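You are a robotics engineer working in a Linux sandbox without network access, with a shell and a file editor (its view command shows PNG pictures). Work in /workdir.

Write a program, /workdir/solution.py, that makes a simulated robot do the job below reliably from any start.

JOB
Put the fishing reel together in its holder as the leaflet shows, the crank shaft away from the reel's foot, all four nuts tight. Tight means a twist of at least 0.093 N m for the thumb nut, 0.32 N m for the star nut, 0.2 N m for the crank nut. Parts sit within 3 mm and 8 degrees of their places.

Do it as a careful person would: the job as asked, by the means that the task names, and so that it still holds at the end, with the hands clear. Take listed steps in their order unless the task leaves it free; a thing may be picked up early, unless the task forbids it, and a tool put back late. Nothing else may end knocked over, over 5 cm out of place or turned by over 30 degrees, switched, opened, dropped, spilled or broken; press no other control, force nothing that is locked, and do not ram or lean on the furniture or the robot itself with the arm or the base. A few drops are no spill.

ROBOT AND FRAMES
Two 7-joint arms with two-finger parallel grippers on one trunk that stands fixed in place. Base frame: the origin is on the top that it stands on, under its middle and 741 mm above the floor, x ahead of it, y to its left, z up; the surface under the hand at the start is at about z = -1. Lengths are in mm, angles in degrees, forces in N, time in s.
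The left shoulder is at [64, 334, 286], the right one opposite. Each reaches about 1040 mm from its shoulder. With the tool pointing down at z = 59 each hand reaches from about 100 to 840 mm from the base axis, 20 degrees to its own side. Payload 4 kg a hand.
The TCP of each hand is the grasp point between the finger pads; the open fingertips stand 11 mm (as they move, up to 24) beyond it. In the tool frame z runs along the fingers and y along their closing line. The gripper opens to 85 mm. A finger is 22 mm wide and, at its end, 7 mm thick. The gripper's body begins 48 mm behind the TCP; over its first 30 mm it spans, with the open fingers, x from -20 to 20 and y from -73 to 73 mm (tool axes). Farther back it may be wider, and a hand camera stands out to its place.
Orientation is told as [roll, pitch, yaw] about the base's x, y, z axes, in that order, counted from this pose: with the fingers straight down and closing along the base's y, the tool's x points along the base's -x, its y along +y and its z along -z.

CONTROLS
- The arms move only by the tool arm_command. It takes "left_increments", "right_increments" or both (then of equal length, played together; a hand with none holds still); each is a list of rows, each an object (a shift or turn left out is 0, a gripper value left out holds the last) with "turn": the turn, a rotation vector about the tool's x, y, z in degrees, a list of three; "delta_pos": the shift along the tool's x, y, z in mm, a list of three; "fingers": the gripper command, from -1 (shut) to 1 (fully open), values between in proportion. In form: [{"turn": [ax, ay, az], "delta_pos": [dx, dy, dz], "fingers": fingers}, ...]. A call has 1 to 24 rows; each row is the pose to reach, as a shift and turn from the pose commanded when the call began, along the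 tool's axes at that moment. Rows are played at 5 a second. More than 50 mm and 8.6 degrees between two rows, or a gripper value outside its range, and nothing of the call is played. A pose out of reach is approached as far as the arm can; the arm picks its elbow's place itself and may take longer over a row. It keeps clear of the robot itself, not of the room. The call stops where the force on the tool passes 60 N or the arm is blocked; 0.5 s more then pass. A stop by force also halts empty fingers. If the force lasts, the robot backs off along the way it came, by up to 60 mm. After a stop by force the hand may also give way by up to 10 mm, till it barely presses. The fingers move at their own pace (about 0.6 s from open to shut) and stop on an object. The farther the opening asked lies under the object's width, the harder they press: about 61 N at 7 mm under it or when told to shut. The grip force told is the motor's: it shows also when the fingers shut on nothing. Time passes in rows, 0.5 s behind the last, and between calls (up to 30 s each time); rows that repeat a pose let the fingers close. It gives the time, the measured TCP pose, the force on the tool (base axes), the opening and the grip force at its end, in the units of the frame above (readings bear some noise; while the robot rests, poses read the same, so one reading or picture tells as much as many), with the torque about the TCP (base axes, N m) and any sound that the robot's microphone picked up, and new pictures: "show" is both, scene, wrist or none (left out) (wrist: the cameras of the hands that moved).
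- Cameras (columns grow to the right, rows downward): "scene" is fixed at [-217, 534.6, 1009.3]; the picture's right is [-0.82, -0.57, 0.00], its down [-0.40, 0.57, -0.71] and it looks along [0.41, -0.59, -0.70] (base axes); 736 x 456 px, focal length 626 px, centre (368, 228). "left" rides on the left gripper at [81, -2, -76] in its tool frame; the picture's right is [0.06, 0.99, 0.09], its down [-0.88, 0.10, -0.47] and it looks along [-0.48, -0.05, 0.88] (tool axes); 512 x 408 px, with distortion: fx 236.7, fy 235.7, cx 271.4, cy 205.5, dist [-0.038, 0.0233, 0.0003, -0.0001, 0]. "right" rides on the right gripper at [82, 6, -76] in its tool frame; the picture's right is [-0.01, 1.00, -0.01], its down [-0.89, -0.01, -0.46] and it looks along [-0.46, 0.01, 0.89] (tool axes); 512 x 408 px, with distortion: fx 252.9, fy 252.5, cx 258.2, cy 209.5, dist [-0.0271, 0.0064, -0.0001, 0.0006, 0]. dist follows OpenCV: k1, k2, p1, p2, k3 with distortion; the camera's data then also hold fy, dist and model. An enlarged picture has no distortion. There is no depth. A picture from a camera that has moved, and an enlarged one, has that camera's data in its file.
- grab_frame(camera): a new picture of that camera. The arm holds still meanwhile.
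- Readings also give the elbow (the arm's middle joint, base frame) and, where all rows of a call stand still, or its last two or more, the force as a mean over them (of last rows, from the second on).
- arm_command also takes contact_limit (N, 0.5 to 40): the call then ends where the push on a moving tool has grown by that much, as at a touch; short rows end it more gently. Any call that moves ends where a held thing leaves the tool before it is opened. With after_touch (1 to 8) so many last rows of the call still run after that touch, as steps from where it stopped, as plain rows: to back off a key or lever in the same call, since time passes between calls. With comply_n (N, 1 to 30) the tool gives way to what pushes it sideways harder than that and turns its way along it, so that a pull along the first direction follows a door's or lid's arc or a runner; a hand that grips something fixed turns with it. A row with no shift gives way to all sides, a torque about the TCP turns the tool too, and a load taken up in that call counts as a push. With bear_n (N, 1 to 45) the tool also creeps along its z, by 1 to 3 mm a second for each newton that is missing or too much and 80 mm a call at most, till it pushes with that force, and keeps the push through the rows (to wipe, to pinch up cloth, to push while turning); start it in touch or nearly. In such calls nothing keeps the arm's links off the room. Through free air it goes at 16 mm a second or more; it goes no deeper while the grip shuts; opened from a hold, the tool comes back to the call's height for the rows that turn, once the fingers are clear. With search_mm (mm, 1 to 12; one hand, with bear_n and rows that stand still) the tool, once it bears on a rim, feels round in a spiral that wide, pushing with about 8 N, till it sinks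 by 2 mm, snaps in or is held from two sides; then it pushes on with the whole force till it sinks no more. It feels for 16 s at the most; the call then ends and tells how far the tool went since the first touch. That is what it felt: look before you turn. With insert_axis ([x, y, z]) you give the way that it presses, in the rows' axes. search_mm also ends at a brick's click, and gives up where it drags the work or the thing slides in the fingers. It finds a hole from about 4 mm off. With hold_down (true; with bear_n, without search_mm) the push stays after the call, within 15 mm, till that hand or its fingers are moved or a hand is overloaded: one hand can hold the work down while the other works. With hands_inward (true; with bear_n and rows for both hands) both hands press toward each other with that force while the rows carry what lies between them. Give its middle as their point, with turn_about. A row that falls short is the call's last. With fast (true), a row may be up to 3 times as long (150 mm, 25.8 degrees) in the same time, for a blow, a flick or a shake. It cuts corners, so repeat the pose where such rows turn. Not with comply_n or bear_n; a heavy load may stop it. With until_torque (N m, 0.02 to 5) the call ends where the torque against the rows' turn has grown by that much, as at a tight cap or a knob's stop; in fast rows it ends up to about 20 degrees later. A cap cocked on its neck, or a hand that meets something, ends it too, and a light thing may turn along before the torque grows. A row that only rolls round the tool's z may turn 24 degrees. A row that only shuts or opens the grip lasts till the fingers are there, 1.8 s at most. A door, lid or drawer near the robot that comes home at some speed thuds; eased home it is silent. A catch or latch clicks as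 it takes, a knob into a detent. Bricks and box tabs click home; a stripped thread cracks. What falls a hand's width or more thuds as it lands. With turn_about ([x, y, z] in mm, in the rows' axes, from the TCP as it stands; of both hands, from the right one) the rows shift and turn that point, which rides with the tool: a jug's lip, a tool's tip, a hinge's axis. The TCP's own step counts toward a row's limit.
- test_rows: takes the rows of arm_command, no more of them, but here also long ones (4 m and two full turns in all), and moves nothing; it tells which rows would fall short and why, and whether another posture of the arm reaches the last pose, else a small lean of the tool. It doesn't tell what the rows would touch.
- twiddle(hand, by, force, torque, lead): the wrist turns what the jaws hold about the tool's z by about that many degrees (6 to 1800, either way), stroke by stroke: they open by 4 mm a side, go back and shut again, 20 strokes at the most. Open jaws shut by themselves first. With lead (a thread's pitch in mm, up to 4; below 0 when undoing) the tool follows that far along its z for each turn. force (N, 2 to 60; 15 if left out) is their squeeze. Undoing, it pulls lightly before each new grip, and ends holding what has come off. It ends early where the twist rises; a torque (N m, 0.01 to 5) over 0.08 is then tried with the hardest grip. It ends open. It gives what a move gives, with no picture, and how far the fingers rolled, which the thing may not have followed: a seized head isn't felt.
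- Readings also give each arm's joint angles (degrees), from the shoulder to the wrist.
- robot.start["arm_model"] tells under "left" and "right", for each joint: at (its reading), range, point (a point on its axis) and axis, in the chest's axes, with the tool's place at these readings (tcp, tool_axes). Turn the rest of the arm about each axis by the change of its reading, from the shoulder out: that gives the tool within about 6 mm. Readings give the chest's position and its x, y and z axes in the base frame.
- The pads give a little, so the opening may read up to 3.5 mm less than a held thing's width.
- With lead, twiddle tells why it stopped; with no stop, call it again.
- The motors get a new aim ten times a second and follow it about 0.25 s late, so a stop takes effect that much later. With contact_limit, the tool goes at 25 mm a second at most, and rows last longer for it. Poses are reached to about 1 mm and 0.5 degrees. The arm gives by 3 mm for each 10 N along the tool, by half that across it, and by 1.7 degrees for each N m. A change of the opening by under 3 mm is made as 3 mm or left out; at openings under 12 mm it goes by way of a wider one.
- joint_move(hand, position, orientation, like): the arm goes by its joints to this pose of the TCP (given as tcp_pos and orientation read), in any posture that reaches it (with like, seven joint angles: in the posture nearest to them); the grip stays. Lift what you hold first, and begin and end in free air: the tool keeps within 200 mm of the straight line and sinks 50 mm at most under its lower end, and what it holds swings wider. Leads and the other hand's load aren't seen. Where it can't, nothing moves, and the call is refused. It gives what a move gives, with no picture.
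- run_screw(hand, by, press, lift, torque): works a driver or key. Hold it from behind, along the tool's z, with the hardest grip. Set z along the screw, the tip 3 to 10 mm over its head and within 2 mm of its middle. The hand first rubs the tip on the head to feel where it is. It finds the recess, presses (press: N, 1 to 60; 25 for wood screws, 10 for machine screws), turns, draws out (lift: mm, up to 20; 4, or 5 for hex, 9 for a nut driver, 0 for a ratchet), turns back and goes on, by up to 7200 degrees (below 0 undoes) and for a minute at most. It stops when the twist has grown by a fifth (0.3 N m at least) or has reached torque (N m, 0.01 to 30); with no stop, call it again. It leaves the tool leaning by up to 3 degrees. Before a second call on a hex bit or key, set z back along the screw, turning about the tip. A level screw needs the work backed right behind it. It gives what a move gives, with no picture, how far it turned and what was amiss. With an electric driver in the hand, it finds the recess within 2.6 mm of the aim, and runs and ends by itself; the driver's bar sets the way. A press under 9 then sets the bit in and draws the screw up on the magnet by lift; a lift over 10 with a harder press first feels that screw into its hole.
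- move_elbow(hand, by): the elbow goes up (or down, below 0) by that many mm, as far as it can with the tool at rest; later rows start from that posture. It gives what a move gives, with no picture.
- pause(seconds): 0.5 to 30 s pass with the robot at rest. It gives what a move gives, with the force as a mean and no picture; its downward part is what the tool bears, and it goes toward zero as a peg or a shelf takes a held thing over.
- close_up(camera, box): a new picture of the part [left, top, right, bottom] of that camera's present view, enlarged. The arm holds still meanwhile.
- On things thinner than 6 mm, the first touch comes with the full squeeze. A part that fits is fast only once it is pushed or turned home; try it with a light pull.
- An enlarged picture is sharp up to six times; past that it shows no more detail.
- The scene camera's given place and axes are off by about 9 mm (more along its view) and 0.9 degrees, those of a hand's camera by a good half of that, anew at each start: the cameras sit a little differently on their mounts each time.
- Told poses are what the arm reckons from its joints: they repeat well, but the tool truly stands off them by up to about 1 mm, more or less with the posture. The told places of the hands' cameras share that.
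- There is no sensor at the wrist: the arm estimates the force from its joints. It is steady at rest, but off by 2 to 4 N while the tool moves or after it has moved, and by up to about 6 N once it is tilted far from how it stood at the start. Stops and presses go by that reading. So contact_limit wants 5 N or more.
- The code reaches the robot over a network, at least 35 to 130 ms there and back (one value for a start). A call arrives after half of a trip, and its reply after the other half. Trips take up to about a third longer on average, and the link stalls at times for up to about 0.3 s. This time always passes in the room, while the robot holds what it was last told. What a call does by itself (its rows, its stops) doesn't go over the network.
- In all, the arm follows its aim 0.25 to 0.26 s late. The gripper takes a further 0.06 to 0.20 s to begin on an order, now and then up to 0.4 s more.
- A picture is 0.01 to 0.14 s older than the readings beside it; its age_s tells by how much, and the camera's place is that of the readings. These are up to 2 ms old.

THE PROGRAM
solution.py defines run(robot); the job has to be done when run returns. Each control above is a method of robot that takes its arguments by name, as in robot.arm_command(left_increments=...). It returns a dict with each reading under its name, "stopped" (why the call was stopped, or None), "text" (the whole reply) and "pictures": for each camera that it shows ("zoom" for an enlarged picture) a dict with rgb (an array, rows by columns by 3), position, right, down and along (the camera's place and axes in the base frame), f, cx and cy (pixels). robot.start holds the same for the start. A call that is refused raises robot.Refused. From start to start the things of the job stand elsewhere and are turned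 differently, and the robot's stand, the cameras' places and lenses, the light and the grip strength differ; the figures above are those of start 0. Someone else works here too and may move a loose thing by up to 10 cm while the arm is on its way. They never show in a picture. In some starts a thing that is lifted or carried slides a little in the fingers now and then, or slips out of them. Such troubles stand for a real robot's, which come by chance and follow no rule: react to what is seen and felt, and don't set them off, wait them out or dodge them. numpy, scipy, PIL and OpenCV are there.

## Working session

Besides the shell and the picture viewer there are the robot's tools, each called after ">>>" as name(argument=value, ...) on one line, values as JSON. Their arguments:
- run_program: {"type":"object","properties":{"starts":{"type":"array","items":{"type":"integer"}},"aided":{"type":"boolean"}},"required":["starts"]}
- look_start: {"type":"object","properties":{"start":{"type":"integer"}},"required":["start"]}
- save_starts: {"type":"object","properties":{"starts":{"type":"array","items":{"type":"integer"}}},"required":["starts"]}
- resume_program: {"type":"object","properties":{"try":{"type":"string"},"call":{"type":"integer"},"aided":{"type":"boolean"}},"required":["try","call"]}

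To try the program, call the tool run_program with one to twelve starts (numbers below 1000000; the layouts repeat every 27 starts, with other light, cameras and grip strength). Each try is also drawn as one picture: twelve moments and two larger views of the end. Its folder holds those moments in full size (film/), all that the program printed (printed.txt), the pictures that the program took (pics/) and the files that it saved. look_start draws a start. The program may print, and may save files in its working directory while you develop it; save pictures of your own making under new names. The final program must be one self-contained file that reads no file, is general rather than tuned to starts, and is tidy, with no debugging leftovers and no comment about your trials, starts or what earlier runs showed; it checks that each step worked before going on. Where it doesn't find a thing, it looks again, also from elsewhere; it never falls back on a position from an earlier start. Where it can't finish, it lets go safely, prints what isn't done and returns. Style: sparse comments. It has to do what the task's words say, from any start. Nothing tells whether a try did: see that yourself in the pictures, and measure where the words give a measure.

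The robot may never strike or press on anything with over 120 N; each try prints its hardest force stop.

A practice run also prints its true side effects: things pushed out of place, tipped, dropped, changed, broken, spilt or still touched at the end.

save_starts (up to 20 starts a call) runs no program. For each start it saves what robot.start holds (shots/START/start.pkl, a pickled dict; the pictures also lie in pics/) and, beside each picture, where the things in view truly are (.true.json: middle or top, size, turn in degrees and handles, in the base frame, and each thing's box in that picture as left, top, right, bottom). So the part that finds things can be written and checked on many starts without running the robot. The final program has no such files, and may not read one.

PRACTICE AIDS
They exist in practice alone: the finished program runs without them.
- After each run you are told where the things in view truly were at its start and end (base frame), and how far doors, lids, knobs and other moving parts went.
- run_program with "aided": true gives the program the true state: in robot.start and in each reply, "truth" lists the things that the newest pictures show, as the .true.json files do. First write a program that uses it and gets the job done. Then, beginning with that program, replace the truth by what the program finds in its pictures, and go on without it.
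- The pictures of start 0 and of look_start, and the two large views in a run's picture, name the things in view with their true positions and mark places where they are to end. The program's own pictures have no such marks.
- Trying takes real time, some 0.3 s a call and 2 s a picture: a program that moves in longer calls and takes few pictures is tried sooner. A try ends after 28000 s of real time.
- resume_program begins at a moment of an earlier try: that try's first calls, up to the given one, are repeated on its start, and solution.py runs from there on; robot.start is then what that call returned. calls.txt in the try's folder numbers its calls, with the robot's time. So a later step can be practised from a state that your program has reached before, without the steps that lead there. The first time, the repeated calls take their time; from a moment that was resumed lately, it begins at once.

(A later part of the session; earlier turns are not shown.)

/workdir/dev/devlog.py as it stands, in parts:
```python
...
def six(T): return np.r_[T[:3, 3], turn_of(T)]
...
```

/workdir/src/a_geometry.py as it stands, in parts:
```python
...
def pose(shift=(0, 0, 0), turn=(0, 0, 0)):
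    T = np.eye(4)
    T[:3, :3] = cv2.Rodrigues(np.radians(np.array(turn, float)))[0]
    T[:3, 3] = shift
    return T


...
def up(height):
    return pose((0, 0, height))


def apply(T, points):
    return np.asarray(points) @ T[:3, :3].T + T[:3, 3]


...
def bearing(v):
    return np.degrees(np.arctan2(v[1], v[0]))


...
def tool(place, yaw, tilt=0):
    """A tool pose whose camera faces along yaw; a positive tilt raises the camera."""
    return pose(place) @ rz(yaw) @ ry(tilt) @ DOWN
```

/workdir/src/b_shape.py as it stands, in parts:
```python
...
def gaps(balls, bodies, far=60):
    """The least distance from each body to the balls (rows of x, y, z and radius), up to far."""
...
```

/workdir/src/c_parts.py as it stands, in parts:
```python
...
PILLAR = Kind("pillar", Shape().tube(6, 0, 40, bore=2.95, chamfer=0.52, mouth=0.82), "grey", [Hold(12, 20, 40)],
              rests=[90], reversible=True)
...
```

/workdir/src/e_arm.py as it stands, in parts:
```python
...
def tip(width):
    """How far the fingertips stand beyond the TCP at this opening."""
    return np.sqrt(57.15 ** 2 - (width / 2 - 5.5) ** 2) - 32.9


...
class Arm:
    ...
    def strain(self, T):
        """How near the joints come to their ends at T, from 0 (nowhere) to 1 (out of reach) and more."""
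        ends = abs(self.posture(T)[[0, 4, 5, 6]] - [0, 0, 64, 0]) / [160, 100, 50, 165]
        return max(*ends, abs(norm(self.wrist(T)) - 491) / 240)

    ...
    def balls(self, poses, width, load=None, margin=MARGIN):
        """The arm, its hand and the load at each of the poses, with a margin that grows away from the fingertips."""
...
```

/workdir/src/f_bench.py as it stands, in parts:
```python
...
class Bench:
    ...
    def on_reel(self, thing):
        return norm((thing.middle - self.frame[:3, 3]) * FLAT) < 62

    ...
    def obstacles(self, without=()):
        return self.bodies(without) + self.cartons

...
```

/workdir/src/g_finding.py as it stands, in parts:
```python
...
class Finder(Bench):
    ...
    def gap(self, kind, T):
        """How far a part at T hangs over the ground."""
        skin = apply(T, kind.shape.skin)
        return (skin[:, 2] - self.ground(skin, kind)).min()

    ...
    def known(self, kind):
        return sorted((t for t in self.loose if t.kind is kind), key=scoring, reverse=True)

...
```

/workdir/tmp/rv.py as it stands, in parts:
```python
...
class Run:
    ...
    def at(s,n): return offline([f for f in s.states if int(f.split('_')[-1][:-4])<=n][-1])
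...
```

```bash
cd /workdir && cat src/a_geometry.py src/b_shape.py src/c_parts.py
```

```text
"""Puts the fishing reel together in its holder, in the order of the leaflet.

Parts are found and measured by fitting their edges to the hand cameras' pictures.
Lengths are in mm, angles in degrees; poses are 4 x 4 matrices in the base frame.
"""
from contextlib import suppress
from copy import copy
from functools import cached_property, lru_cache
from itertools import islice, product
from operator import attrgetter, itemgetter

import cv2
import numpy as np
from numpy.linalg import inv, norm
from scipy import ndimage
from scipy.optimize import least_squares
from scipy.spatial import ConvexHull
from scipy.spatial.transform import Rotation


# ---------------------------------------------------------------- geometry

def pose(shift=(0, 0, 0), turn=(0, 0, 0)):
    T = np.eye(4)
    T[:3, :3] = cv2.Rodrigues(np.radians(np.array(turn, float)))[0]
    T[:3, 3] = shift
    return T


def rz(angle):
    return pose(turn=(0, 0, angle))


def ry(angle):
    return pose(turn=(0, angle, 0))


def rx(angle):
    return pose(turn=(angle, 0, 0))


def up(height):
    return pose((0, 0, height))


def apply(T, points):
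    return np.asarray(points) @ T[:3, :3].T + T[:3, 3]


def turn_of(T):
    return Rotation.from_matrix(T[:3, :3]).as_rotvec(degrees=True)


def wrap(angle, period=360):
    return (angle + period / 2) % period - period / 2


def bearing(v):
    return np.degrees(np.arctan2(v[1], v[0]))


def heading(angle):
    return np.array([np.cos(np.radians(angle)), np.sin(np.radians(angle)), 0 * angle]).T


def unit(v):
    return v / np.maximum(norm(v, axis=-1, keepdims=True), 1e-9)


def swing(a, b):
    """The shortest turn that takes direction a to direction b."""
    axis = np.cross(a, b)
    return unit(axis) * np.degrees(np.arctan2(norm(axis), np.dot(a, b)))


def nudge(T, x):
    """T shifted and turned about its origin, along the base's axes."""
    return pose(T[:3, 3] + x[:3], x[3:6]) @ pose(-T[:3, 3]) @ T


def change(A, B):
    """The nudge that takes A to B."""
    return np.r_[B[:3, 3] - A[:3, 3], turn_of(B @ inv(A))]


def slant(T):
    return np.degrees(np.arccos(np.clip(T[2, 2], -1, 1)))


def lattice(reach, step, a=(1, 0, 0), b=(0, 1, 0)):
    ticks = step * np.arange(-round(reach / step), round(reach / step) + 1.)
    return (ticks[:, None, None] * np.array(a) + ticks[:, None] * np.array(b)).reshape(-1, 3)


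Z = np.array([0., 0., 1.])
FLAT = np.array([1., 1., 0.])
DOWN = ry(180)
first, scoring = itemgetter(0), attrgetter("score")


def tool(place, yaw, tilt=0):
    """A tool pose whose camera faces along yaw; a positive tilt raises the camera."""
    return pose(place) @ rz(yaw) @ ry(tilt) @ DOWN
from a_geometry import *  #DEV


# ---------------------------------------------------------------- shapes

class Shape:
    """A rigid thing as edges that a picture shows and solids that hide them."""

    def __init__(self):
        self.rings, self.walls, self.domes, self.lines, self.ribs = [], [], [], [], []
        self.tubes, self.blocks, self.corners = [], [], []

    def ring(self, r, z, at=(0, 0)):
        self.rings.append((*at, z, r))
        return self

    def wall(self, r0, z0, r1, z1, at=(0, 0)):
        self.walls.append((*at, r0, z0, r1, z1))
        return self

    def ribbed(self, r, z0, z1, count):
        """Adds lines along a wall, which show from the side."""
        self.ribs += [(r * out + z0 * Z, r * out + z1 * Z) for out in heading(np.arange(count) * 360 / count)]
        return self

    def solid(self, r, z0, z1, at=(0, 0), bore=0):
        self.tubes.append((*at, bore, r, z0, z1))
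        self.corners += [[*at, z] + r * heading(np.arange(0, 360, 90 if r < 5 else 30)) for z in (z0, z1)]
        return self

    def convex(self, corners):
        faces = np.unique(ConvexHull(corners).equations.round(6), axis=0)
        self.blocks.append((faces[:, :3], -faces[:, 3]))
        self.corners.append(corners)
        return self

    def outline(self, corners, z):
        self.lines += [((*a, z), (*b, z)) for a, b in zip(corners, np.roll(corners, -1, 0))]
        return self

    def tube(self, r, z0, z1, bore=0, chamfer=0, mouth=0, at=(0, 0)):
        for z, inward in ((z0, 1), (z1, -1)):
            self.ring(r - chamfer, z, at)
            if chamfer:
                self.ring(r, z + inward * chamfer, at)
            if bore:
                self.ring(bore + mouth, z, at)
            if mouth:
                self.ring(bore, z + inward * mouth, at)
        self.solid(r - chamfer, z0, z1, at, bore + mouth)
        if chamfer or mouth:
            self.tubes.append((*at, bore, r, z0 + max(chamfer, mouth), z1 - max(chamfer, mouth)))
        return self.wall(r, z0 + chamfer, r, z1 - chamfer, at)

    def dome(self, r, z0, z1):
        radius = (r * r / (z1 - z0) + z1 - z0) / 2
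        self.domes.append((radius, z1 - radius, z0))
        for z in np.linspace(z0, z1, 5)[1:-1]:
            self.solid(np.sqrt((z1 - z) * (2 * radius + z - z1)), z0, z)
        self.corners.append([z1 * Z])
        return self.ring(r, z0)

    def prism(self, corners, z0, z1, edges=True):
        if edges:
            self.outline(corners, z0).outline(corners, z1)
            self.lines += [((*c, z0), (*c, z1)) for c in corners]
        return self.convex([(*c, z) for c in corners for z in (z0, z1)])

    def box(self, x0, x1, y0, y1, z0, z1, edges=True):
        return self.prism([(x0, y0), (x1, y0), (x1, y1), (x0, y1)], z0, z1, edges)

    @cached_property
    def skin(self):
        return np.vstack(self.corners)

    @cached_property
    def ball(self):
        centre = (self.skin.min(0) + self.skin.max(0)) / 2
        return centre, 1.04 * norm(self.skin - centre, axis=1).max()

    def distance(self, points):
        gap = np.full(len(points), np.inf)
        if self.tubes:
            x, y, inner, outer, z0, z1 = np.array(self.tubes).T[:, :, None]
            r = np.hypot(points[:, 0] - x, points[:, 1] - y)
            beside = np.maximum(r - outer, np.where(inner > 15, inner, -np.inf) - r)
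            beyond = np.maximum(z0 - points[:, 2], points[:, 2] - z1)
            gap = (np.hypot(beside.clip(0), beyond.clip(0)) + np.maximum(beside, beyond).clip(None, 0)).min(0)
        for normals, offsets in self.blocks:
            gap = np.minimum(gap, (points @ normals.T - offsets).max(1))
        return gap

    def top(self, points):
        """The height of the highest broad face over or under each point."""
        heights = [np.full(len(points), -np.inf)]
        for x, y, inner, outer, _, z in self.tubes:
            r = np.hypot(points[:, 0] - x, points[:, 1] - y)
            heights.append(np.where((outer > 15) & (r >= inner) & (r < outer), z, -np.inf))
        for normals, offsets in self.blocks:
            level = abs(normals[:, 2]) < 0.5
            within = (points @ normals[level].T < offsets[level]).all(1)
            heights.append(np.where(within, offsets[normals[:, 2].argmax()], -np.inf))
        return np.max(heights, axis=0)

    def hides(self, eye, points, margin=-0.06):
        ray = eye - points
        hidden = np.zeros(len(points), bool)
        if self.tubes:
            x, y, inner, outer, z0, z1 = np.array(self.tubes).T[:, :, None]
            rise = np.where(abs(ray[:, 2]) < 1e-6, 1e-6, ray[:, 2])
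            a, b = (z0 - margin - points[:, 2]) / rise, (z1 + margin - points[:, 2]) / rise
            first, last = np.minimum(a, b).clip(0, 1), np.maximum(a, b).clip(0, 1)
            dx, dy = points[:, 0] - x, points[:, 1] - y
            nearest = -(dx * ray[:, 0] + dy * ray[:, 1]) / (ray[:, 0] ** 2 + ray[:, 1] ** 2 + 1e-9)
            r0, r1, r2 = (np.hypot(dx + t * ray[:, 0], dy + t * ray[:, 1])
                          for t in (nearest.clip(first, last), first, last))
            in_wall = (inner == 0) | (np.maximum(r1, r2) > inner - margin)
            hidden = ((last > first) & (r0 < outer + margin) & in_wall).any(0)
        for normals, offsets in self.blocks:
            rate = ray @ normals.T + 1e-9
            t = (offsets + margin - points @ normals.T) / rate
            hidden |= np.where(rate < 0, t, 0).max(1).clip(0) < np.where(rate > 0, t, 1).min(1).clip(None, 1)
        return hidden

    def edges(self, eye, spacing):
        """Points on the edges that are seen from eye, and the edges' directions there."""
        points, tangents = [np.zeros((0, 3))], [np.zeros((0, 3))]
        lines = self.lines + (self.ribs if abs(unit(eye)[2]) < 0.62 else [])
        for x, y, z, r in self.rings:
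            count = max(8, int(2 * np.pi * r / spacing))
            out = heading(np.arange(count) * 360 / count + 37 * r)
            points.append([x, y, z] + r * out)
            tangents.append(out[:, [1, 0, 2]] * [-1, 1, 0])
        for r, z, z0 in self.domes:
            toward = unit(eye - z * Z)
            out = apply(pose(turn=swing(Z, toward)), heading(np.arange(0, 360, np.degrees(spacing / r))))
            out = unit(out + toward * r / norm(eye - z * Z))
            out = out[z + r * out[:, 2] > z0]
            points.append(z * Z + r * out)
            tangents.append(np.cross(out, toward))
        for x, y, r0, z0, r1, z1 in self.walls:
            toward = eye[:2] - [x, y]
            cosine = (r0 + (r1 - r0) * (eye[2] - z0) / (z1 - z0)) / (norm(toward) + 1e-9)
            for sign in (1, -1) if abs(cosine) < 1 else ():
                out = heading(bearing(toward) + sign * np.degrees(np.arccos(cosine)))
                lines.append(([x, y, z0] + r0 * out, [x, y, z1] + r1 * out))
        if lines:
            a, b = np.array(lines, float).transpose(1, 0, 2)
            seen_length = norm(np.cross(b - a, unit(eye - a)), axis=1)
            counts = np.ceil(seen_length / spacing - 0.15).astype(int)
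            which = np.repeat(np.arange(len(a)), counts)
            share = (np.arange(len(which)) - (np.cumsum(counts) - counts)[which] + 0.5) / counts[which]
            points.append(a[which] + share[:, None] * (b - a)[which])
            tangents.append(unit(b - a)[which])
        points, tangents = np.vstack(points), np.vstack(tangents)
        seen = ~self.hides(eye, points)
        return points[seen], tangents[seen]


class Body:
    """A shape at a place."""

    def __init__(self, shape, T):
        self.shape, self.T = shape, T

    @property
    def centre(self):
        return apply(self.T, self.shape.ball[0])

    def local(self, points):
        return (points - self.T[:3, 3]) @ self.T[:3, :3]


def in_sight(eye, points, bodies):
    seen = np.ones(len(points), bool)
    rays = unit(points - eye)
    for body in bodies:
        toward = body.centre - eye
        near = seen & (toward @ toward - (rays @ toward).clip(0) ** 2 < body.shape.ball[1] ** 2)
        if near.any():
            seen[near] = ~body.shape.hides(body.local(eye), body.local(points[near]), 0.4)
    return seen


def gaps(balls, bodies, far=60):
    """The least distance from each body to the balls (rows of x, y, z and radius), up to far."""
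    low, high = (balls[:, :3] - balls[:, 3:]).min(0), (balls[:, :3] + balls[:, 3:]).max(0)
    out = np.full(len(bodies), float(far))
    for i, body in enumerate(bodies):
        centre, reach = body.centre, body.shape.ball[1] + far
        if norm(centre - centre.clip(low, high)) < reach:
            near = balls[norm(balls[:, :3] - centre, axis=1) - balls[:, 3] < reach]
            out[i] = (body.shape.distance(body.local(near[:, :3])) - near[:, 3]).min(initial=far)
    return out
from b_shape import *  #DEV


# ---------------------------------------------------------------- the reel
# The frame's axes: x along its two rods, y toward its foot, z up from the holder's top.

ROD_A, ROD_B, PIN, SHAFT = (-39, 0), (39, 0), (0, -39), (0, -24)
BOARD = 16


def dish_shape():
    s = Shape().tube(47, 0, 20, bore=31, chamfer=1.2).ring(31, 10).solid(32, 0, 10)
    return s.tube(8, 9, 18, bore=3.2, chamfer=1, mouth=1)


def frame_shape():
    s = dish_shape().tube(2.35, 19, 34, chamfer=0.8, at=PIN)
    for at in (ROD_A, ROD_B):
        s.wall(2.32, 20, 2.32, 82, at).wall(2.5, 83, 2.5, 95, at).ring(2.5, 95.3, at).solid(2.3, 20, 96, at)
    return s.box(-5.8, 5.8, 44, 55, 5, 46).box(-32, 32, 53.1, 57, 33, 46.3)


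def spool_shape():
    s = Shape().tube(2.97, 0, 70, chamfer=1).tube(6, 50.2, 51.8).wall(25, 13, 25, 47).solid(25, 12, 48)
    return s.tube(28, 9.8, 12.4, chamfer=0.7).tube(28, 47.4, 50.1, chamfer=0.7)


def plate_shape():
    s = Shape().tube(47, 0, 5).ring(3, 5, ROD_A).ring(3, 5, ROD_B).ring(3.7, 5)
    s.ring(3.55, 5, SHAFT).wall(3.55, 5, 3.55, 29, SHAFT).wall(4, 34, 4, 62, SHAFT)
    return s.ring(4, 62.6, SHAFT).ring(3, 63.7, SHAFT).solid(3.55, 4, 63, SHAFT).solid(4, 33, 62.6, SHAFT)


def gear_shape(teeth, root, tip, flank, height, bore):
    tooth = [(root, -flank, 0), (tip, -0.52, 0), (tip, 0.52, 0), (root, flank, 0)]
    corners = np.vstack([apply(rz(360 * k / teeth), tooth) for k in range(teeth)])[:, :2]
    s = Shape().outline(corners, height).outline(corners, 0).ring(bore, height).ring(bore, 0)
    return s.wall(tip - 0.3, 0, tip - 0.3, height).solid(tip - 1.5, 0, height, bore=bore).ribbed(tip, 0, height, teeth)


def cover_shape():
    s = Shape().ring(46.8, 17.8).ring(47, 0).wall(47, 0, 47, 17).solid(46.8, 0, 17.8).tube(10, 17, 27, chamfer=1)
    return s.ring(3.1, 18, ROD_A).ring(3.1, 18, ROD_B).ring(8.3, 18, SHAFT)


def star_shape():
    s = Shape().tube(9, 0, 12, bore=4.3, chamfer=0.5, mouth=0.85)
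    arm = [(7, -4.55, 0), (22, -2.9, 0), (23.7, -0.5, 0), (23.7, 0.5, 0), (22, 2.9, 0), (7, 4.55, 0)]
    face = [(7, -4, 0), (21.7, -2.3, 0), (23.1, 0, 0), (21.7, 2.3, 0), (7, 4, 0)]
    for turn in map(rz, range(0, 360, 60)):
        s.prism(apply(turn, arm)[:, :2], 3.8, 10.1)
        s.outline(apply(turn, face)[:, :2], 3.2).outline(apply(turn, face)[:, :2], 10.7)
    return s


def crank_shape():
    s = Shape().tube(9, 0, 8, bore=4.3, chamfer=0.65, mouth=0.85).box(-48, 48, -6, 6, 0, 4)
    for at in ((-43, 0), (43, 0)):
        s.ring(5.9, 31, at).ring(8.4, 28.2, at).wall(8.4, 15, 8.4, 28, at).wall(5.7, 5, 8.2, 14, at)
        s.solid(8.35, 14, 28.2, at).solid(5.6, 4, 30.9, at)
    return s


def thumb_nut_shape():
    s = Shape().ring(8.56, 14).ring(3.65, 14).ring(2.75, 13.2).ring(9, 0.7).ring(3.65, 0).wall(9, 1, 9, 13)
    return s.solid(8.45, 0, 14, bore=3.6).solid(8.9, 0.8, 13.2, bore=2.75)


def cap_shape():
    s = Shape().ring(9.6, 0.2).ring(5.1, 0).ring(4.25, 0.85).wall(9.85, 1, 9.85, 12.6)
    return s.solid(9.3, 0, 12.7, bore=5).solid(9.4, 0.9, 12.7, bore=4.25).dome(9.55, 12.7, 18.1)


def holder_shape():
    s = Shape().box(-80, 80, -80, 80, -BOARD, 0)
    for at in (*product((-37.5, 37.5), repeat=2), (-11.5, 55), (11.5, 55)):
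        s.solid(4.8, 0, 12, at)
    return s


def block_shape():
    s = Shape().box(-74.5, 74.5, -34.5, 34.5, 0, 14).ring(3.6, 14, (-35, 0))
    for at in ((28, -21.5), (28, 21.5), (65, 0)):
        s.tube(2.3, 14, 26, at=at)
    return s


def leaflet_shape():
    sheet = pose((0, -96, 2)) @ rx(61)
    s = Shape().convex([(x, *p) for x in (-210, 210) for p in ((-96, 0), (-96, 2), (49.4, 264.3), (97, 0))])
    s.lines += [apply(sheet, [(x, 0, 0.1), (x, 300, 0.1)]) for x in (-210, 210)]
    s.lines += [apply(sheet, [(x, 95, 0.1), (x, 271, 0.1)]) for x in (-122, -41, 41, 122)]
    s.lines += [apply(sheet, [(-210, y, 0.1), (210, y, 0.1)]) for y in (0, 95, 183, 271, 300)]
    return s


class Hold:
    """A stretch of a part, from z0 to z1 along the upright line through axle, that the pads can pinch.
    With a span, they meet it that far to either side of the line."""

    def __init__(self, width, z0, z1, axle=(0, 0), spin_step=15, span=0):
        self.width, self.z0, self.z1, self.axle = width, z0, z1, axle
        self.middle, self.spins = pose((*axle, (z0 + z1) / 2)), range(0, 360, spin_step)
        self.contacts = np.c_[np.resize([span, -span], 24), np.zeros(24), np.linspace(z0, z1, 24)]

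    def lowest(self, tilt):
        """How low the middle of a tilted fingertip's end may go."""
        return self.z0 + 11 * abs(np.sin(np.radians(tilt)))


class Kind:
    """A sort of part, fitted by the first of its holds. It looks the same after a turn by period (0: after
    any turn), and like sketch from afar. It can come to lie tipped about its x axis by any of the angles
    in rests, and is righted by putting it down at ever smaller angles out of stages. Turned over
    about the height mirror it looks much the same, and if it is reversible it is the same."""

    def __init__(self, name, shape, colour=None, holds=(), period=0, rests=(), stages=(), reversible=False, mirror=0,
                 sketch=None):
        self.name, self.shape, self.colour, self.holds = name, shape, colour, holds
        self.period, self.rests, self.stages, self.reversible = period, rests, (0, *stages), reversible
        self.sketch, self.sketch_period = sketch or (shape, period)
        self.radius, self.height = norm(shape.skin[:, :2], axis=1).max(), shape.skin[:, 2].max()
        self.middle, self.mirror = np.array([0, 0, self.height / 2]), mirror
        self.reversal = up(2 * mirror or self.height) @ rx(180)
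        self.extent = np.hypot(self.radius, self.height / 2)
        self.step = np.clip(self.radius / 9, 2.6 if sketch else 1.4, 3.5)
        self.spots = min(0.55 * self.radius, 28) * heading(np.arange(0, 360, 60)) + Z * min(self.height / 2, 20)

    def resting(self, turn):
        """The part turned like this and standing on the origin."""
        T = turn @ pose(-self.middle)
        return up(-self.bottom(T)) @ T

    def bottom(self, T):
        return apply(T, self.shape.skin)[:, 2].min()

    def rests_at(self, tipped):
        return any(abs(abs(tipped) - abs(rest)) < 3 for rest in (0, *self.rests))

    def aligned(self, T, like):
        """The pose nearest to like in which the part looks as it does at T."""
        if self.reversible and T[:3, 2] @ like[:3, 2] < 0:
            T = T @ self.reversal
        turn = bearing((inv(T) @ like)[:, 0])
        return T @ rz(turn - wrap(turn, self.period) if self.period else turn)


DISH = dish_shape()
FRAME = Kind("reel frame", frame_shape(), period=360)
HOLDER = Kind("holder", holder_shape())
LEAFLET = Kind("leaflet", leaflet_shape())
BLOCK = Kind("block", block_shape(), "brown", period=360, sketch=(Shape().box(-74.5, 74.5, -34.5, 34.5, 0, 14), 180))
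PILLAR = Kind("pillar", Shape().tube(6, 0, 40, bore=2.95, chamfer=0.52, mouth=0.82), "grey", [Hold(12, 20, 40)],
              rests=[90], reversible=True)
SPOOL = Kind("spool", spool_shape(), "grey", [Hold(6, 54, 70), Hold(56, 9, 13), Hold(56, 47, 51)],
             rests=[22, 90, 141], stages=[22, 90], mirror=29.95)
PLATE = Kind("bridge plate", plate_shape(), "grey", [Hold(8, 36, 63, SHAFT), Hold(8, 20, 40, SHAFT)], 360,
             rests=[-139], stages=[42], sketch=(Shape().tube(47, 0, 5, bore=3.7), 0))
SMALL_GEAR = Kind("small gear", gear_shape(12, 5.85, 8.05, 1.08, 12, 3.32), "brown", [Hold(13, 2.5, 12)], 30,
                  rests=[90], reversible=True, sketch=(Shape().tube(7.4, 0, 12, bore=3.3).ribbed(7.5, 0, 12, 9), 0))
LARGE_GEAR = Kind("large gear", gear_shape(29, 16, 18.02, 1.2, 9, 4.27), "brown", [Hold(33, 2, 9)], 360 / 29,
                  rests=[90], stages=[45], reversible=True, sketch=(Shape().tube(17.2, 0, 9, bore=4.3), 0))
COLLAR = Kind("drag collar", Shape().tube(13, 0, 3, chamfer=0.55).tube(7.5, 2, 19, bore=4.5, chamfer=1), "black",
              [Hold(15, 6, 19), Hold(26, 0, 3)], rests=[109, 180], stages=[30, 109])
COVER = Kind("gear cover", cover_shape(), "blue", [Hold(20, 19.5, 27)], 360,
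             sketch=(Shape().tube(47, 0, 18).tube(10, 17, 27), 0))
THUMB_NUT = Kind("thumb nut", thumb_nut_shape(), "grey", [Hold(18, 4.5, 14)], rests=[90], reversible=True)
STAR_NUT = Kind("star nut", star_shape(), "brown", [Hold(42, 4, 10.5, spin_step=60, span=10)], 60,
                rests=[180], stages=[76], mirror=6.95)
CRANK = Kind("crank", crank_shape(), "black", [Hold(18, 1.8, 8, spin_step=180), Hold(17, 15, 28, (43, 0)),
                                               Hold(17, 15, 28, (-43, 0))], 180, rests=[91.5])
CRANK_NUT = Kind("crank nut", cap_shape(), "black", [Hold(20, 3, 13)], rests=[90, 180], stages=[90],
                 mirror=7)
CRANK.spots = np.array([(-43., 0, 24), (43, 0, 24)])
PLATE.spots[:, 2], SPOOL.spots[:, 2], PILLAR.spots[::2, 2] = 5, 50, 37


class Thing(Body):
    def __init__(self, kind, T, score=1):
        super().__init__(kind.shape, T)
        self.kind, self.score, self.certain = kind, score, False

    @property
    def middle(self):
        return apply(self.T, self.kind.middle)

    def sunk_in(self, bodies):
        """The share of the part that lies well inside any of the bodies."""
        core = np.vstack([self.middle, self.middle + 0.7 * (apply(self.T, self.shape.skin) - self.middle)])
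        return np.any([body.shape.distance(body.local(core)) < -1 for body in bodies], axis=0).mean()
```

```bash
cd /workdir && cat src/e_arm.py src/f_bench.py
```

```text
from d_vision import *  #DEV


# ---------------------------------------------------------------- the arms

UPPER_ARM, FOREARM, HAND = 421, 314, 309
OPEN = 85
STROKE = 120
MARGIN = 0.035
GRIPPER = Shape().box(-58, 108, -75, 75, -165, 24)


class Trouble(Exception):
    """A step did not work."""


def tip(width):
    """How far the fingertips stand beyond the TCP at this opening."""
    return np.sqrt(57.15 ** 2 - (width / 2 - 5.5) ** 2) - 32.9


def finger_boxes(width):
    end, near = tip(width), width / 2
    finger = ((11, 0, 6.6, -37.4, 0), (8, 6, 14, -45, -6), (19, 0, 31, -60, -39), (19, 0, min(44, 73 - near), -72, -55))
    return [(-x, x, *sorted((side * (near + y0), side * (near + y1))), end + z0, end + z1)
            for x, y0, y1, z0, z1 in finger for side in (1, -1)] + [(-20, 20, -73, 73, -100, -48)]


@lru_cache(maxsize=64)
def finger_shape(width):
    s = Shape()
    for box in finger_boxes(width):
        s.box(*box, edges=False)
    return s


@lru_cache(maxsize=64)
def hand_balls(width):
    """The hand as balls in the tool's frame."""
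    balls = [(0, 0, z, 40) for z in range(-135, -HAND, -35)] + [(0, 0, -HAND, 50)]
    for box in finger_boxes(width) + [(-56, -30, -17, 17, -121, -77), (33, 78, -46, 46, -164, -139)]:
        spans = np.reshape(box, (3, 2))
        r = np.diff(spans).min() / 2
        inner = [np.linspace(a + r, b - r, int((b - a - 2 * r) / (1.7 * r) + 1.9)) for a, b in spans]
        balls += [*product(*inner, [r]), *product(*spans, [0])]
    return np.array(balls)


def link(a, b, radius):
    return Body(Shape().solid(radius, -radius, norm(b - a) + radius), pose(a, swing(Z, unit(b - a + 0.01))))


def between(A, B, step):
    """The way from A to B, in rows that the arm takes."""
    move = change(A, B)
    rolls = norm(move[:3]) + norm(np.cross(move[3:], A[:3, 2])) < 1e-4
    count = int(max(norm(move[:3]) / step, norm(move[3:]) / (23.8 if rolls else 8.4))) + 1
    return [nudge(A, move * k / count) for k in range(1, count)] + [B]


class Arm:
    def __init__(self, robot, name):
        self.robot, self.name = robot, name
        self.side = 1 if name == "left" else -1
        start = robot.start
        self.shoulder = start["chest position"] + start["arm_model"][name]["point"][0] * FLAT
        self.read(start)
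        self.aim = self.T
        self.lens = robot.grab_frame(camera=name)["pictures"][name]
        self.mount = inv(self.T) @ camera_pose(self.lens)
        self.correction = np.eye(4)
        self.grey = np.median(self.lens["rgb"][:250], axis=(0, 1))
        self.load = self.load_seen = self.grasp = None
        self.sag = 0

    def read(self, reply):
        turn = Rotation.from_euler("xyz", reply[self.name + "_orientation"], degrees=True)
        self.T = pose(reply[self.name + "_tcp_pos"], turn.as_rotvec(degrees=True)) @ DOWN
        self.force = np.array(reply[self.name + "_wrist_force"])
        self.twist = reply[self.name + "_torque"][2]
        self.elbow = np.array(reply[self.name + "_elbow"])
        self.joints = np.array(reply[self.name + "_joint angles"])
        self.width = reply[self.name + "_width"]
        self.stopped = reply["stopped"]
        note_reply(self, reply)  #LOG
        return reply

    def wrist(self, T):
        return T[:3, 3] - HAND * T[:3, 2] - self.shoulder

    def posture(self, T):
        """The joint angles at T with the elbow straight up."""
        wrist = self.wrist(T)
        span, azimuth = norm(wrist), bearing(wrist)
        bend = np.arccos(np.clip((span ** 2 - UPPER_ARM ** 2 - FOREARM ** 2) / (2 * UPPER_ARM * FOREARM), -1, 1))
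        lean, bend = np.degrees([np.arccos(wrist[2] / span) - np.arcsin(FOREARM * np.sin(bend) / span), bend])
        rest = (rz(azimuth) @ ry(lean + bend)).T @ T
        return np.array([-self.side * azimuth, lean, 0, bend, self.side * bearing(rest[:, 2]), slant(rest),
                         -self.side * bearing(rest[2])])

    def raised_elbow(self, T):
        lean = np.radians(self.posture(T)[1])
        return UPPER_ARM * (np.sin(lean) * unit(self.wrist(T) * FLAT) + np.cos(lean) * Z)

    def strain(self, T):
        """How near the joints come to their ends at T, from 0 (nowhere) to 1 (out of reach) and more."""
        ends = abs(self.posture(T)[[0, 4, 5, 6]] - [0, 0, 64, 0]) / [160, 100, 50, 165]
        return max(*ends, abs(norm(self.wrist(T)) - 491) / 240)

    def reach(self, T, joints):
        """Goes to T by the joints; False if the robot will not."""
        angles = Rotation.from_matrix((T @ DOWN)[:3, :3]).as_euler("xyz", degrees=True)
        before = self.joints, _STATE['t']  #LOG
        try:
            self.read(self.robot.joint_move(hand=self.name, position=T[:3, 3].tolist(), orientation=angles.tolist(),
                                            like=joints.tolist()))
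        except self.robot.Refused:
            log('      REFUSED', self.name, self.joints, joints, T[:3, 3])  #LOG
            return False
        log('      hop', self.name, abs(self.joints - before[0]).max(), _STATE['t'] - before[1], abs(self.joints - joints).max(), norm(change(T, self.T)))  #LOG
        self.aim = self.T
        return True

    def straighten(self):
        """Raises the elbow, which swings out as the tool turns, in steps that leave the tool where it is."""
        T = self.aim
        for remaining in range(int(abs(self.joints[2]) / 28), 0, -1):
            if not self.reach(T, self.joints + (self.posture(T) - self.joints) / (remaining + 0.2)) or self.stopped:
                return

    def hop(self, poses):
        """As many of the poses as lie on one straight move of the joints."""
        joints = (np.array([self.posture(T) for T in poses]) - self.posture(self.aim)) * [1, 1, 1, 1, 1, 0.7, 0.25]
        for count in range(2, len(poses) + 1):
            direction = unit(joints[count - 1])
            if norm(joints[:count] - np.outer(joints[:count] @ direction, direction), axis=1).max() > 0.8:
                return poses[:count - 1]
        return poses

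    def holds(self):
        return bool(self.load) and self.width > self.grasp.hold.width - 4.5

    def coordinates(self, T):
        """Azimuth and radius of the wrist, height of the TCP, and the tool's lean and yaw against the arm."""
        wrist = self.wrist(T)
        local = rz(-bearing(wrist)) @ T
        lean = swing(-Z, local[:3, 2])
        yaw = wrap(bearing((pose(turn=-lean) @ local)[:, 0]))
        return np.r_[bearing(wrist), norm(wrist[:2]), T[2, 3], lean, yaw]

    def placed(self, c):
        """The pose with these coordinates, its radius kept within reach."""
        T = rz(c[0]) @ pose(turn=c[3:6]) @ rz(c[6] + 180) @ DOWN
        rise = c[2] - HAND * T[2, 2] - self.shoulder[2]
        radius = np.clip(c[1], *np.sqrt((np.array([258, 724]) ** 2 - rise ** 2).clip(0)))
        T[:3, 3] = self.shoulder + radius * heading(c[0]) + rise * Z + HAND * T[:3, 2]
        return T

    def path(self, stops, step):
        poses = []
        for a, b in zip(stops, stops[1:]):
            probe = [self.placed(c) for c in np.linspace(a, b, 9)]
            moves = np.array([change(A, B) for A, B in zip(probe, probe[1:])])
            count = 8 * max(norm(moves[:, :3], axis=1).max() / step, norm(moves[:, 3:], axis=1).max() / 8.2)
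            poses += [self.placed(c) for c in np.linspace(a, b, int(count + 0.99) + 1)[1:]]
        return poses

    def balls(self, poses, width, load=None, margin=MARGIN):
        """The arm, its hand and the load at each of the poses, with a margin that grows away from the fingertips."""
        hand = np.vstack([hand_balls(width), [*apply(self.mount @ self.correction, -16 * Z), 22]])
        hand[:, 3] += margin * (14 + tip(width) - hand[:, 2])
        if load:
            hand = np.vstack([hand, np.insert(apply(load.T, load.shape.skin), 3, 0, axis=1)])
        balls = []
        for T in poses:
            elbow = self.raised_elbow(T)
            limbs = self.shoulder + np.r_[np.linspace(self.wrist(T), elbow, 6)[1:], np.linspace(elbow / 2, elbow, 4)]
            balls += [np.c_[apply(T, hand[:, :3]), hand[:, 3]], np.insert(limbs, 3, 56, axis=1)]
        return np.vstack(balls)

    def links(self, T=None):
        """The arm as bodies, as it stands or as it would stand at T."""
        T, elbow = (self.T, self.elbow) if T is None else (T, self.shoulder + self.raised_elbow(T))
        wrist, palm = apply(T, -HAND * Z), apply(T, -110 * Z)
        return [link(self.shoulder, elbow, 62), link(elbow, wrist, 58), link(wrist, palm, 48), Body(GRIPPER, T)]

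    def play(self, poses, width=None, step=48, **options):
        """Goes through the poses; False if the arm was stopped or fell short."""
        poses = [T for A, B in zip([self.aim] + poses, poses) for T in between(A, B, step)]
        for i in range(0, len(poses), 24):
            rows = []
            for T in poses[i:i + 24]:
                move = inv(self.aim) @ T
                rows.append({"delta_pos": move[:3, 3].tolist(), "turn": turn_of(move).tolist()})
                if width is not None:
                    rows[-1]["fingers"] = float(np.clip(2 * width / OPEN - 1, -1, 1))
            reply = self.read(self.robot.arm_command(**{self.name + "_increments": rows}, **options))
            if self.stopped or "out of reach" in reply["text"]:
                self.aim = self.T
                return False
            self.aim = T
        return True

    def line(self, goal, step=12, width=None, rest=False, **options):
        arrived = self.play((1 + 2 * rest) * [goal], width, step, **options)
        if arrived and rest:
            self.aim = nudge(self.aim, 0.4 * change(self.aim, self.T))
        return arrived

    def roll(self, angle, step=23.5, **options):
        count = int(abs(angle) / step) + 1
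        return self.play([self.aim @ rz(angle * (k + 1) / count) for k in range(count)], **options)

    def feel(self, goal, step):
        """Goes toward the goal till the tool touches something; True if it did."""
        return not self.line(goal, step, contact_limit=8)

    def rise(self, height):
        return self.line(up(height) @ self.aim, 10, rest=True)

    def work_in(self):
        """Feels round with a light push, so that the load sinks home, and eases off again."""
        self.play(2 * [self.aim], bear_n=8, search_mm=2)
        self.rise(2)
        self.aim = self.T

    def grip(self, width):
        self.play(2 * [self.aim], width)

    def camera(self, T):
        return T @ self.mount @ self.correction

    def pixels(self, T, points):
        local = apply(inv(self.camera(T)), points)
        return [self.lens["cx"], self.lens["cy"]] + self.lens["f"] * local[..., :2] / np.maximum(local[..., 2:], 20)

    def enlarge(self, u=0, v=0, half=np.inf):
        rows, columns = self.lens["rgb"].shape[:2]
        half = int(np.clip(half, rows / 12, rows / 2))
        wide = int(half * columns / rows)
        u, v = int(np.clip(u, wide, columns - wide)), int(np.clip(v, half, rows - half))
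        reply = self.robot.close_up(camera=self.name, box=[u - wide, v - half, u + wide, v + half])
        view = View(reply["pictures"]["zoom"], self.correction, self.grey)
        view.arm, view.tool = self, view.told @ inv(self.mount)
        view.screens.append(Body(finger_shape(self.width), view.tool))
        return view

    def look(self, point, radius):
        depth = max(apply(inv(self.camera(self.T)), point)[2], 20)
        return self.enlarge(*self.pixels(self.T, point), self.lens["f"] * radius / depth)
from e_arm import *  #DEV


# ---------------------------------------------------------------- moving about the bench

LOOKOUT, PARKED = 370, 410
MAST = Shape().solid(56, -15, 50).solid(44, 50, 92).box(-118, 70, -28, 28, 88, 112).solid(20, 100, 1200, (-8, 0))
COLUMN = Shape().solid(50.5, -300, 60).box(-52, 52, -52, 52, -300, -282)
SHOULDER = Shape().solid(60, -45, 100)
WALL = Shape().box(-1200, 1200, 110, 1500, 0, 1200)
OVER_REEL = Shape().solid(64, -140, 0)


class Bench:
    """What is known to stand on the bench, and safe ways for the arms among it."""

    def __init__(self, robot):
        self.robot = robot
        self.arms = [Arm(robot, "left"), Arm(robot, "right")]
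        self.table = -4
        self.trunk = [Body(MAST, np.eye(4))] + [Body(COLUMN, pose(arm.shoulder)) for arm in self.arms]
        self.holder = self.leaflet = self.frame = None
        self.reel, self.loose, self.cartons = [], [], []
        self.cruise = LOOKOUT - 25

    def other(self, arm):
        return self.arms[arm is self.arms[0]]

    @property
    def reel_top(self):
        return max(part.T[2, 3] + part.kind.height for part in self.reel)

    def on_reel(self, thing):
        return norm((thing.middle - self.frame[:3, 3]) * FLAT) < 62

    def bodies(self, without=()):
        known = self.trunk + self.loose + [self.holder]
        known += [Thing(part.kind, self.frame @ part.T) for part in self.reel if part not in without]
        known += [self.leaflet, Body(WALL, self.leaflet.T)] if self.leaflet else []
        return [body for body in known if body and body not in without]

    def obstacles(self, without=()):
        return self.bodies(without) + self.cartons

    def look(self, arm, point, radius, without=()):
        view = arm.look(point, radius)
        view.screens += self.bodies(without) + self.other(arm).links()
        return view

    def route(self, arm, goal, width):
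        """A way to the goal that keeps well clear of everything, and the share of clearance that it lacks.
        A part is carried low over the bench for as much of the way as there is room."""
        a, b = arm.coordinates(arm.aim), arm.coordinates(goal)
        bodies = self.obstacles() + self.other(arm).links()
        bodies += [Body(OVER_REEL, self.frame @ up(self.reel_top))] if self.reel else []
        ends = [arm.balls([arm.aim], arm.width, arm.load), arm.balls([goal], width, arm.load)]
        wanted = np.minimum(gaps(np.vstack(ends), bodies) - 2, 20)
        hang = max(c[2] - (balls[:, 2] - balls[:, 3]).min() for c, balls in zip((a, b), ends))
        low = self.table + self.cruise + hang
        level = max(a[2], b[2], low)

        def way(stops, floor=level):
            stops[:, 2] = stops[:, 2].clip(floor, max(level, 420))
            poses = arm.path([a, *stops, b], 30 if arm.load else 42) or [goal]
            balls = np.vstack([arm.balls(poses[:2], arm.width, arm.load), arm.balls(poses[1:] or poses, width, arm.load)])
            lack = (wanted - gaps(balls, bodies, 25)) / np.maximum(wanted, 3)
            strain = max(map(arm.strain, poses)) - max(1.03, arm.strain(arm.aim))
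            return norm(lack.clip(0)) + (0.5 + strain) * (strain > 0), poses, stops

        best = (np.inf,)
        for share, rise in sorted(product((0.8, 0.6, 0.4, 0.2, 0), (0, 15, 45)), key=lambda p: p[1] - 60 * p[0]):
            if best[0] > 0.15 and arm.load and a[2] < low + rise < b[2] - 30:
                beside = np.r_[a[:2] + share * (b - a)[:2], b[2:]]
                stops = np.array([a, beside, beside, b])
                stops[:2, 2] = low + rise
                best = min(best, way(stops, low), key=first)
        for (radius, lean), rise in product(((0, 1), (300, 1), (250, 0), (190, 0)), (0, 35, 70, 120, 190, 290)):
            if best[0] > 0.15:
                stops = np.array([a, a, b, b])
                stops[:, 2] = level + rise
                stops[1:3, 1] = radius or stops[1:3, 1]
                stops[1:3, 3:6] *= lean
                best = min(best, way(stops), key=first)
        for shake in np.random.default_rng(0).normal(size=(120, 4, 7)) * [3, 20, 20, 3, 3, 0, 12]:
            if best[0] > 0.15:
                best = min(best, way(best[2] + shake), key=first)
        return best[:2]

    def follow(self, arm, poses, width):
        """Goes along a way. Its ends and stretches near the robot itself are played as rows,
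        the rest as moves of the joints, which keep the elbow up."""
        if len(poses) > 6:
            robot = self.trunk + self.other(arm).links()
            if not arm.play(poses[:2]):
                return False
            arm.straighten()
            poses = poses[2:]
            while len(poses) > 2 and not arm.stopped:
                hop = arm.hop(poses[:-2])
                poses = poses[len(hop):]
                free = gaps(arm.balls([arm.aim] + hop, OPEN, arm.load), robot).min() > 20
                if not (free and arm.reach(hop[-1], arm.posture(hop[-1])) or arm.play(hop)):
                    return False
            if arm.stopped:
                return False
        return arm.play(poses, width)

    def travel(self, arm, goal, width=None):
        for _ in range(3):
            if width is not None and width < arm.width - 5:
                arm.grip(width)
            lack, poses = self.route(arm, goal, arm.width if width is None else width)
            if lack > .15: log('  tight route', arm.name, lack, arm.coordinates(arm.aim), arm.coordinates(goal))  #LOG
            if lack > 0.75:
                raise Trouble("no free way for the %s arm" % arm.name)
            if self.follow(arm, poses, width) and arm.line(goal, width=width, rest=True):
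                return
            if arm.stopped:
                break
        raise Trouble("the %s arm was held up on its way" % arm.name)

    def park(self, arm, goal):
        """Keeps this arm folded up, away from the reel and from the other arm on its way to the goal."""
        def nearness(T):
            distances = np.minimum(norm([(T - goal)[:2, 3], (T - self.frame)[:2, 3]], axis=1), (300, 450))
            return -distances @ (1, 0.5) - 4 * gaps(balls, arm.links(T), 90).min()

        def cost(T):
            return nearness(T) + abs(arm.coordinates(T)[:2] - (now[0], 0)) @ (0.25, 0.4) + 60 * (T[0, 3] < 0)

        other, now = self.other(arm), arm.coordinates(arm.aim)
        balls = other.balls([other.aim, goal @ up(80), *(goal @ rz(turn) for turn in range(0, 360, 90))], OPEN)
        bodies = self.obstacles() + other.links()
        spots = [arm.placed([arm.side * azimuth, radius, PARKED, 0, 0, 0, 0])
                 for azimuth, radius in product(range(-150, 151, 15), (235, 365))]
        for T in sorted(spots, key=cost):
            if abs(now[2] - PARKED) < 5 and nearness(arm.aim) < nearness(T) + 50:
                return
            if gaps(arm.balls([T], OPEN), bodies).min() > 30 and self.route(arm, T, OPEN)[0] < 0.6:
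                return self.travel(arm, T, OPEN)

    def send(self, arm, goal, width=None):
        """Makes room for the arm and takes it to the goal."""
        self.park(self.other(arm), goal)
        self.travel(arm, goal, width)
```

```bash
cd /workdir && cat dev/x9.py dev/resume.py; cd tmp; python3 st.py 039_start205 | cut -c1-220 | tail -30
```

```text
def run(robot):
    robot = Counted(robot)
    b, todo = revive(robot, '/workdir/runs/039_start205/state_350.pkl')
    arm = b.arms[1]
    t = b.known(PILLAR)[0]
    t.T = up(-b.gap(PILLAR, t.T)) @ t.T
    def grasps(tilt, shift):
        for later in (90, -90):
            T = tool(t.middle, bearing(t.T[:, 2]) + later, tilt) @ pose((shift, 0, 0))
            depth = (b.frame[2, 3] + 20 + 11 * abs(np.sin(np.radians(tilt))) - T[2, 3]) / T[2, 2]
            yield T @ up(depth - tip(45))
    for tilt, shift, lift in ((0, 0, 0.5), (0, 0, 1), (0, 0, 1.5), (12, 8, 1), (12, -8, 1)):
        T = min(grasps(tilt, shift), key=arm.strain)
        cl = gaps(arm.balls([up(3) @ T, T @ up(-40)], 45, margin=0), b.obstacles([t])).min()
        print(tilt, shift, lift, 'clear', round(cl, 1))
        if cl < 1: continue
        b.send(arm, T @ up(-100), 45)
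        arm.line(T @ up(-8), 6, rest=True, contact_limit=10)
        touched = arm.feel(up(-5) @ T, 1)
        z0 = arm.T[2, 3] - T[2, 3]
        arm.rise(lift); z1 = arm.T[2, 3] - T[2, 3]
        arm.grip(0); arm.grip(0)
        w = arm.width; z2 = arm.T[2, 3] - T[2, 3]; f = arm.force
        here = arm.aim
        ok = arm.rise(15); arm.look(t.middle, 40)
        print('  ', touched, np.round([z0, z1, z2], 1), w, f, ok, arm.width, truly(PILLAR, t.T))
        arm.feel(up(1.5) @ here, 2); arm.grip(45); arm.line(T @ up(-100), rest=True)
        seen, _ = b.examine(arm, PILLAR, t.T, 10, [t]); t.T = up(-b.gap(PILLAR, seen.T)) @ seen.T

def revive(robot, fn):
    s = pickle.load(open(fn, 'rb'))
    kinds = {k.name: k for k in globals().values() if isinstance(k, Kind)}
    def rich(o):
        if isinstance(o, list): return [rich(v) for v in o]
        if isinstance(o, dict) and o.get('_') == 'thing': return Thing(kinds[o['name']], o['T'])
        if isinstance(o, dict) and o.get('_') == 'body':
            sh = Shape(); vars(sh).update(o['shape']); return Body(sh, o['T'])
        return o
    todo = STEPS[len(STEPS) - s['left']:]
    robot.start.setdefault('chest position', np.array([0, 0, s['arms'][0]['shoulder'][2]]))
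    robot.start['arm_model'] = {n: {'point': [d['shoulder'] - robot.start['chest position']]} for n, d in zip(('left', 'right'), s['arms'])}
    b = Fitter(robot, [BLOCK] + [t.kind for t in todo])
    for a, d in zip(b.arms, s['arms']): a.correction, a.grey, a.mount = d['correction'], d['grey'], d['mount']
    for k in 'frame table holder leaflet reel loose cartons'.split(): setattr(b, k, rich(s[k]))
    for t, q in zip(b.loose, s['scores']): t.score = q
    b.cruise = 80
    return b, todo
039_start205 2 pillar@298 376s: R0>0 slip !on_its_way^ study(.57>.56 89x) !where_it_is study(.56>.49 89x) !where_it_is study(.49>.52 89x) !where_it_is study(.52>.54 90x) !where_it_is study(.54>.46 89x) !where_it_is study
```

```bash
cd /workdir/tmp && cat rv.py | head -60; cat > t90.py <<'E'
from rv import *
R=Run('039_start205'); b=R.at(350)
t=b.known(PILLAR)[0]
for q in b.known(PILLAR): print(six(inv(b.frame)@q.T), apply(inv(b.frame),q.middle), q.score, bearing((inv(b.frame)@q.T)[:,2]))
t=[q for q in b.known(PILLAR) if b.on_reel(q)][0]
t.T=up(-b.gap(PILLAR,t.T))@t.T
print(apply(inv(b.frame),t.middle))
for arm in b.arms:
  for later in (90,-90):
    for shift in (-9,-6,0,6,9):
        T=tool(t.middle+4.5*Z,bearing(t.T[:,2])+later)@pose((shift,0,0))@up(-tip(40))
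        bs=b.obstacles([t]); g=gaps(arm.balls([T,T@up(-20),T@up(-80)],47,margin=0),bs); i=g.argmin()
        print(arm.name,later,shift,round(arm.strain(T),2),round(g[i],1),getattr(getattr(bs[i],'kind',0),'name',''))
E
python3 t90.py
```

```text
from off import *
import re,json,glob
from PIL import Image
np.set_printoptions(precision=2,suppress=True,linewidth=200)
class Run:
    def __init__(s,d):
        s.d=d='/workdir/runs/'+d; s.states=sorted(glob.glob(d+'/state_*.pkl'),key=lambda f:int(f.split('_')[-1][:-4])); s.b=offline(s.states[0])
        s.calls={int(l.split()[0]):l for l in open(d+'/calls.txt') if 'close_up' in l}
        s.files=dict(zip(s.calls,sorted(glob.glob(d+'/pics/*_zoom.png'),key=lambda f:int(f.split('/')[-1].split('_')[0]))))
        s.lines=open(d+'/log.txt').read().split('\n')
    def at(s,n): return offline([f for f in s.states if int(f.split('_')[-1][:-4])<=n][-1])
    def view(s,n,arm):
        arm=s.b.arms[arm=='right']; f=s.files[n]; j=json.load(open(f[:-3]+'json')); j['rgb']=np.array(Image.open(f).convert('RGB'))
        v=View(j,arm.correction,arm.grey); v.tool=v.told@inv(arm.mount); v.arm=arm; v.n=n; return v
    def picks(s,name=None):
        out=[]; cur=None
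        for l in s.lines:
            if not l.startswith('['): continue
            n=int(l[1:].split()[0]); w=l.split()
            m=re.search(r' plan (\w+) ([a-z ]+) \[([^\]]*)\] slant (\S+) spin (\S+) tilt (\S+) later (\S+) open (\S+)',l)
            if m:
                cur=dict(kind=KINDS[m[2]],arm=m[1],middle=np.array(m[3].split(),float),slant=float(m[4]),tilt=float(m[6]),opening=float(m[8]),hand=[],seen=[],reel=[],run=s)
                if name in (None,m[2]): out.append(cur)
                else: cur=None
            elif cur and len(w)>2:
                if w[2] in('hover','over','gripped'): cur[w[2]]=s.view(n,cur['arm'])
                elif w[2]=='in': cur['hand'].append(s.view(n,cur['arm']))
                elif w[2] in('seen','reel'): cur[w[2]].append(s.view(n,cur['arm']))
        return out
[-19.2  -10.91  15.44  21.66 115.58 115.26] [-11.87   7.7   15.4 ] 0.5571822827769567 68.49394782873269
[-11.87   7.7   15.48]
left 90 -9 0.79 -1.8 reel frame
left 90 -6 0.8 -1.2 reel frame
left 90 0 0.82 -0.4 reel frame
left 90 6 0.84 0.6 reel frame
left 90 9 0.85 0.9 reel frame
left -90 -9 0.85 0.9 reel frame
left -90 -6 0.85 0.6 reel frame
left -90 0 0.85 -0.4 reel frame
left -90 6 0.85 -1.2 reel frame
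left -90 9 0.85 -1.8 reel frame
right 90 -9 0.98 -1.8 reel frame
right 90 -6 0.98 -1.2 reel frame
right 90 0 0.99 -0.4 reel frame
right 90 6 0.99 0.6 reel frame
right 90 9 1.0 0.9 reel frame
right -90 -9 1.0 0.9 reel frame
right -90 -6 0.99 0.6 reel frame
right -90 0 0.99 -0.4 reel frame
right -90 6 0.98 -1.2 reel frame
right -90 9 0.98 -1.8 reel frame
```

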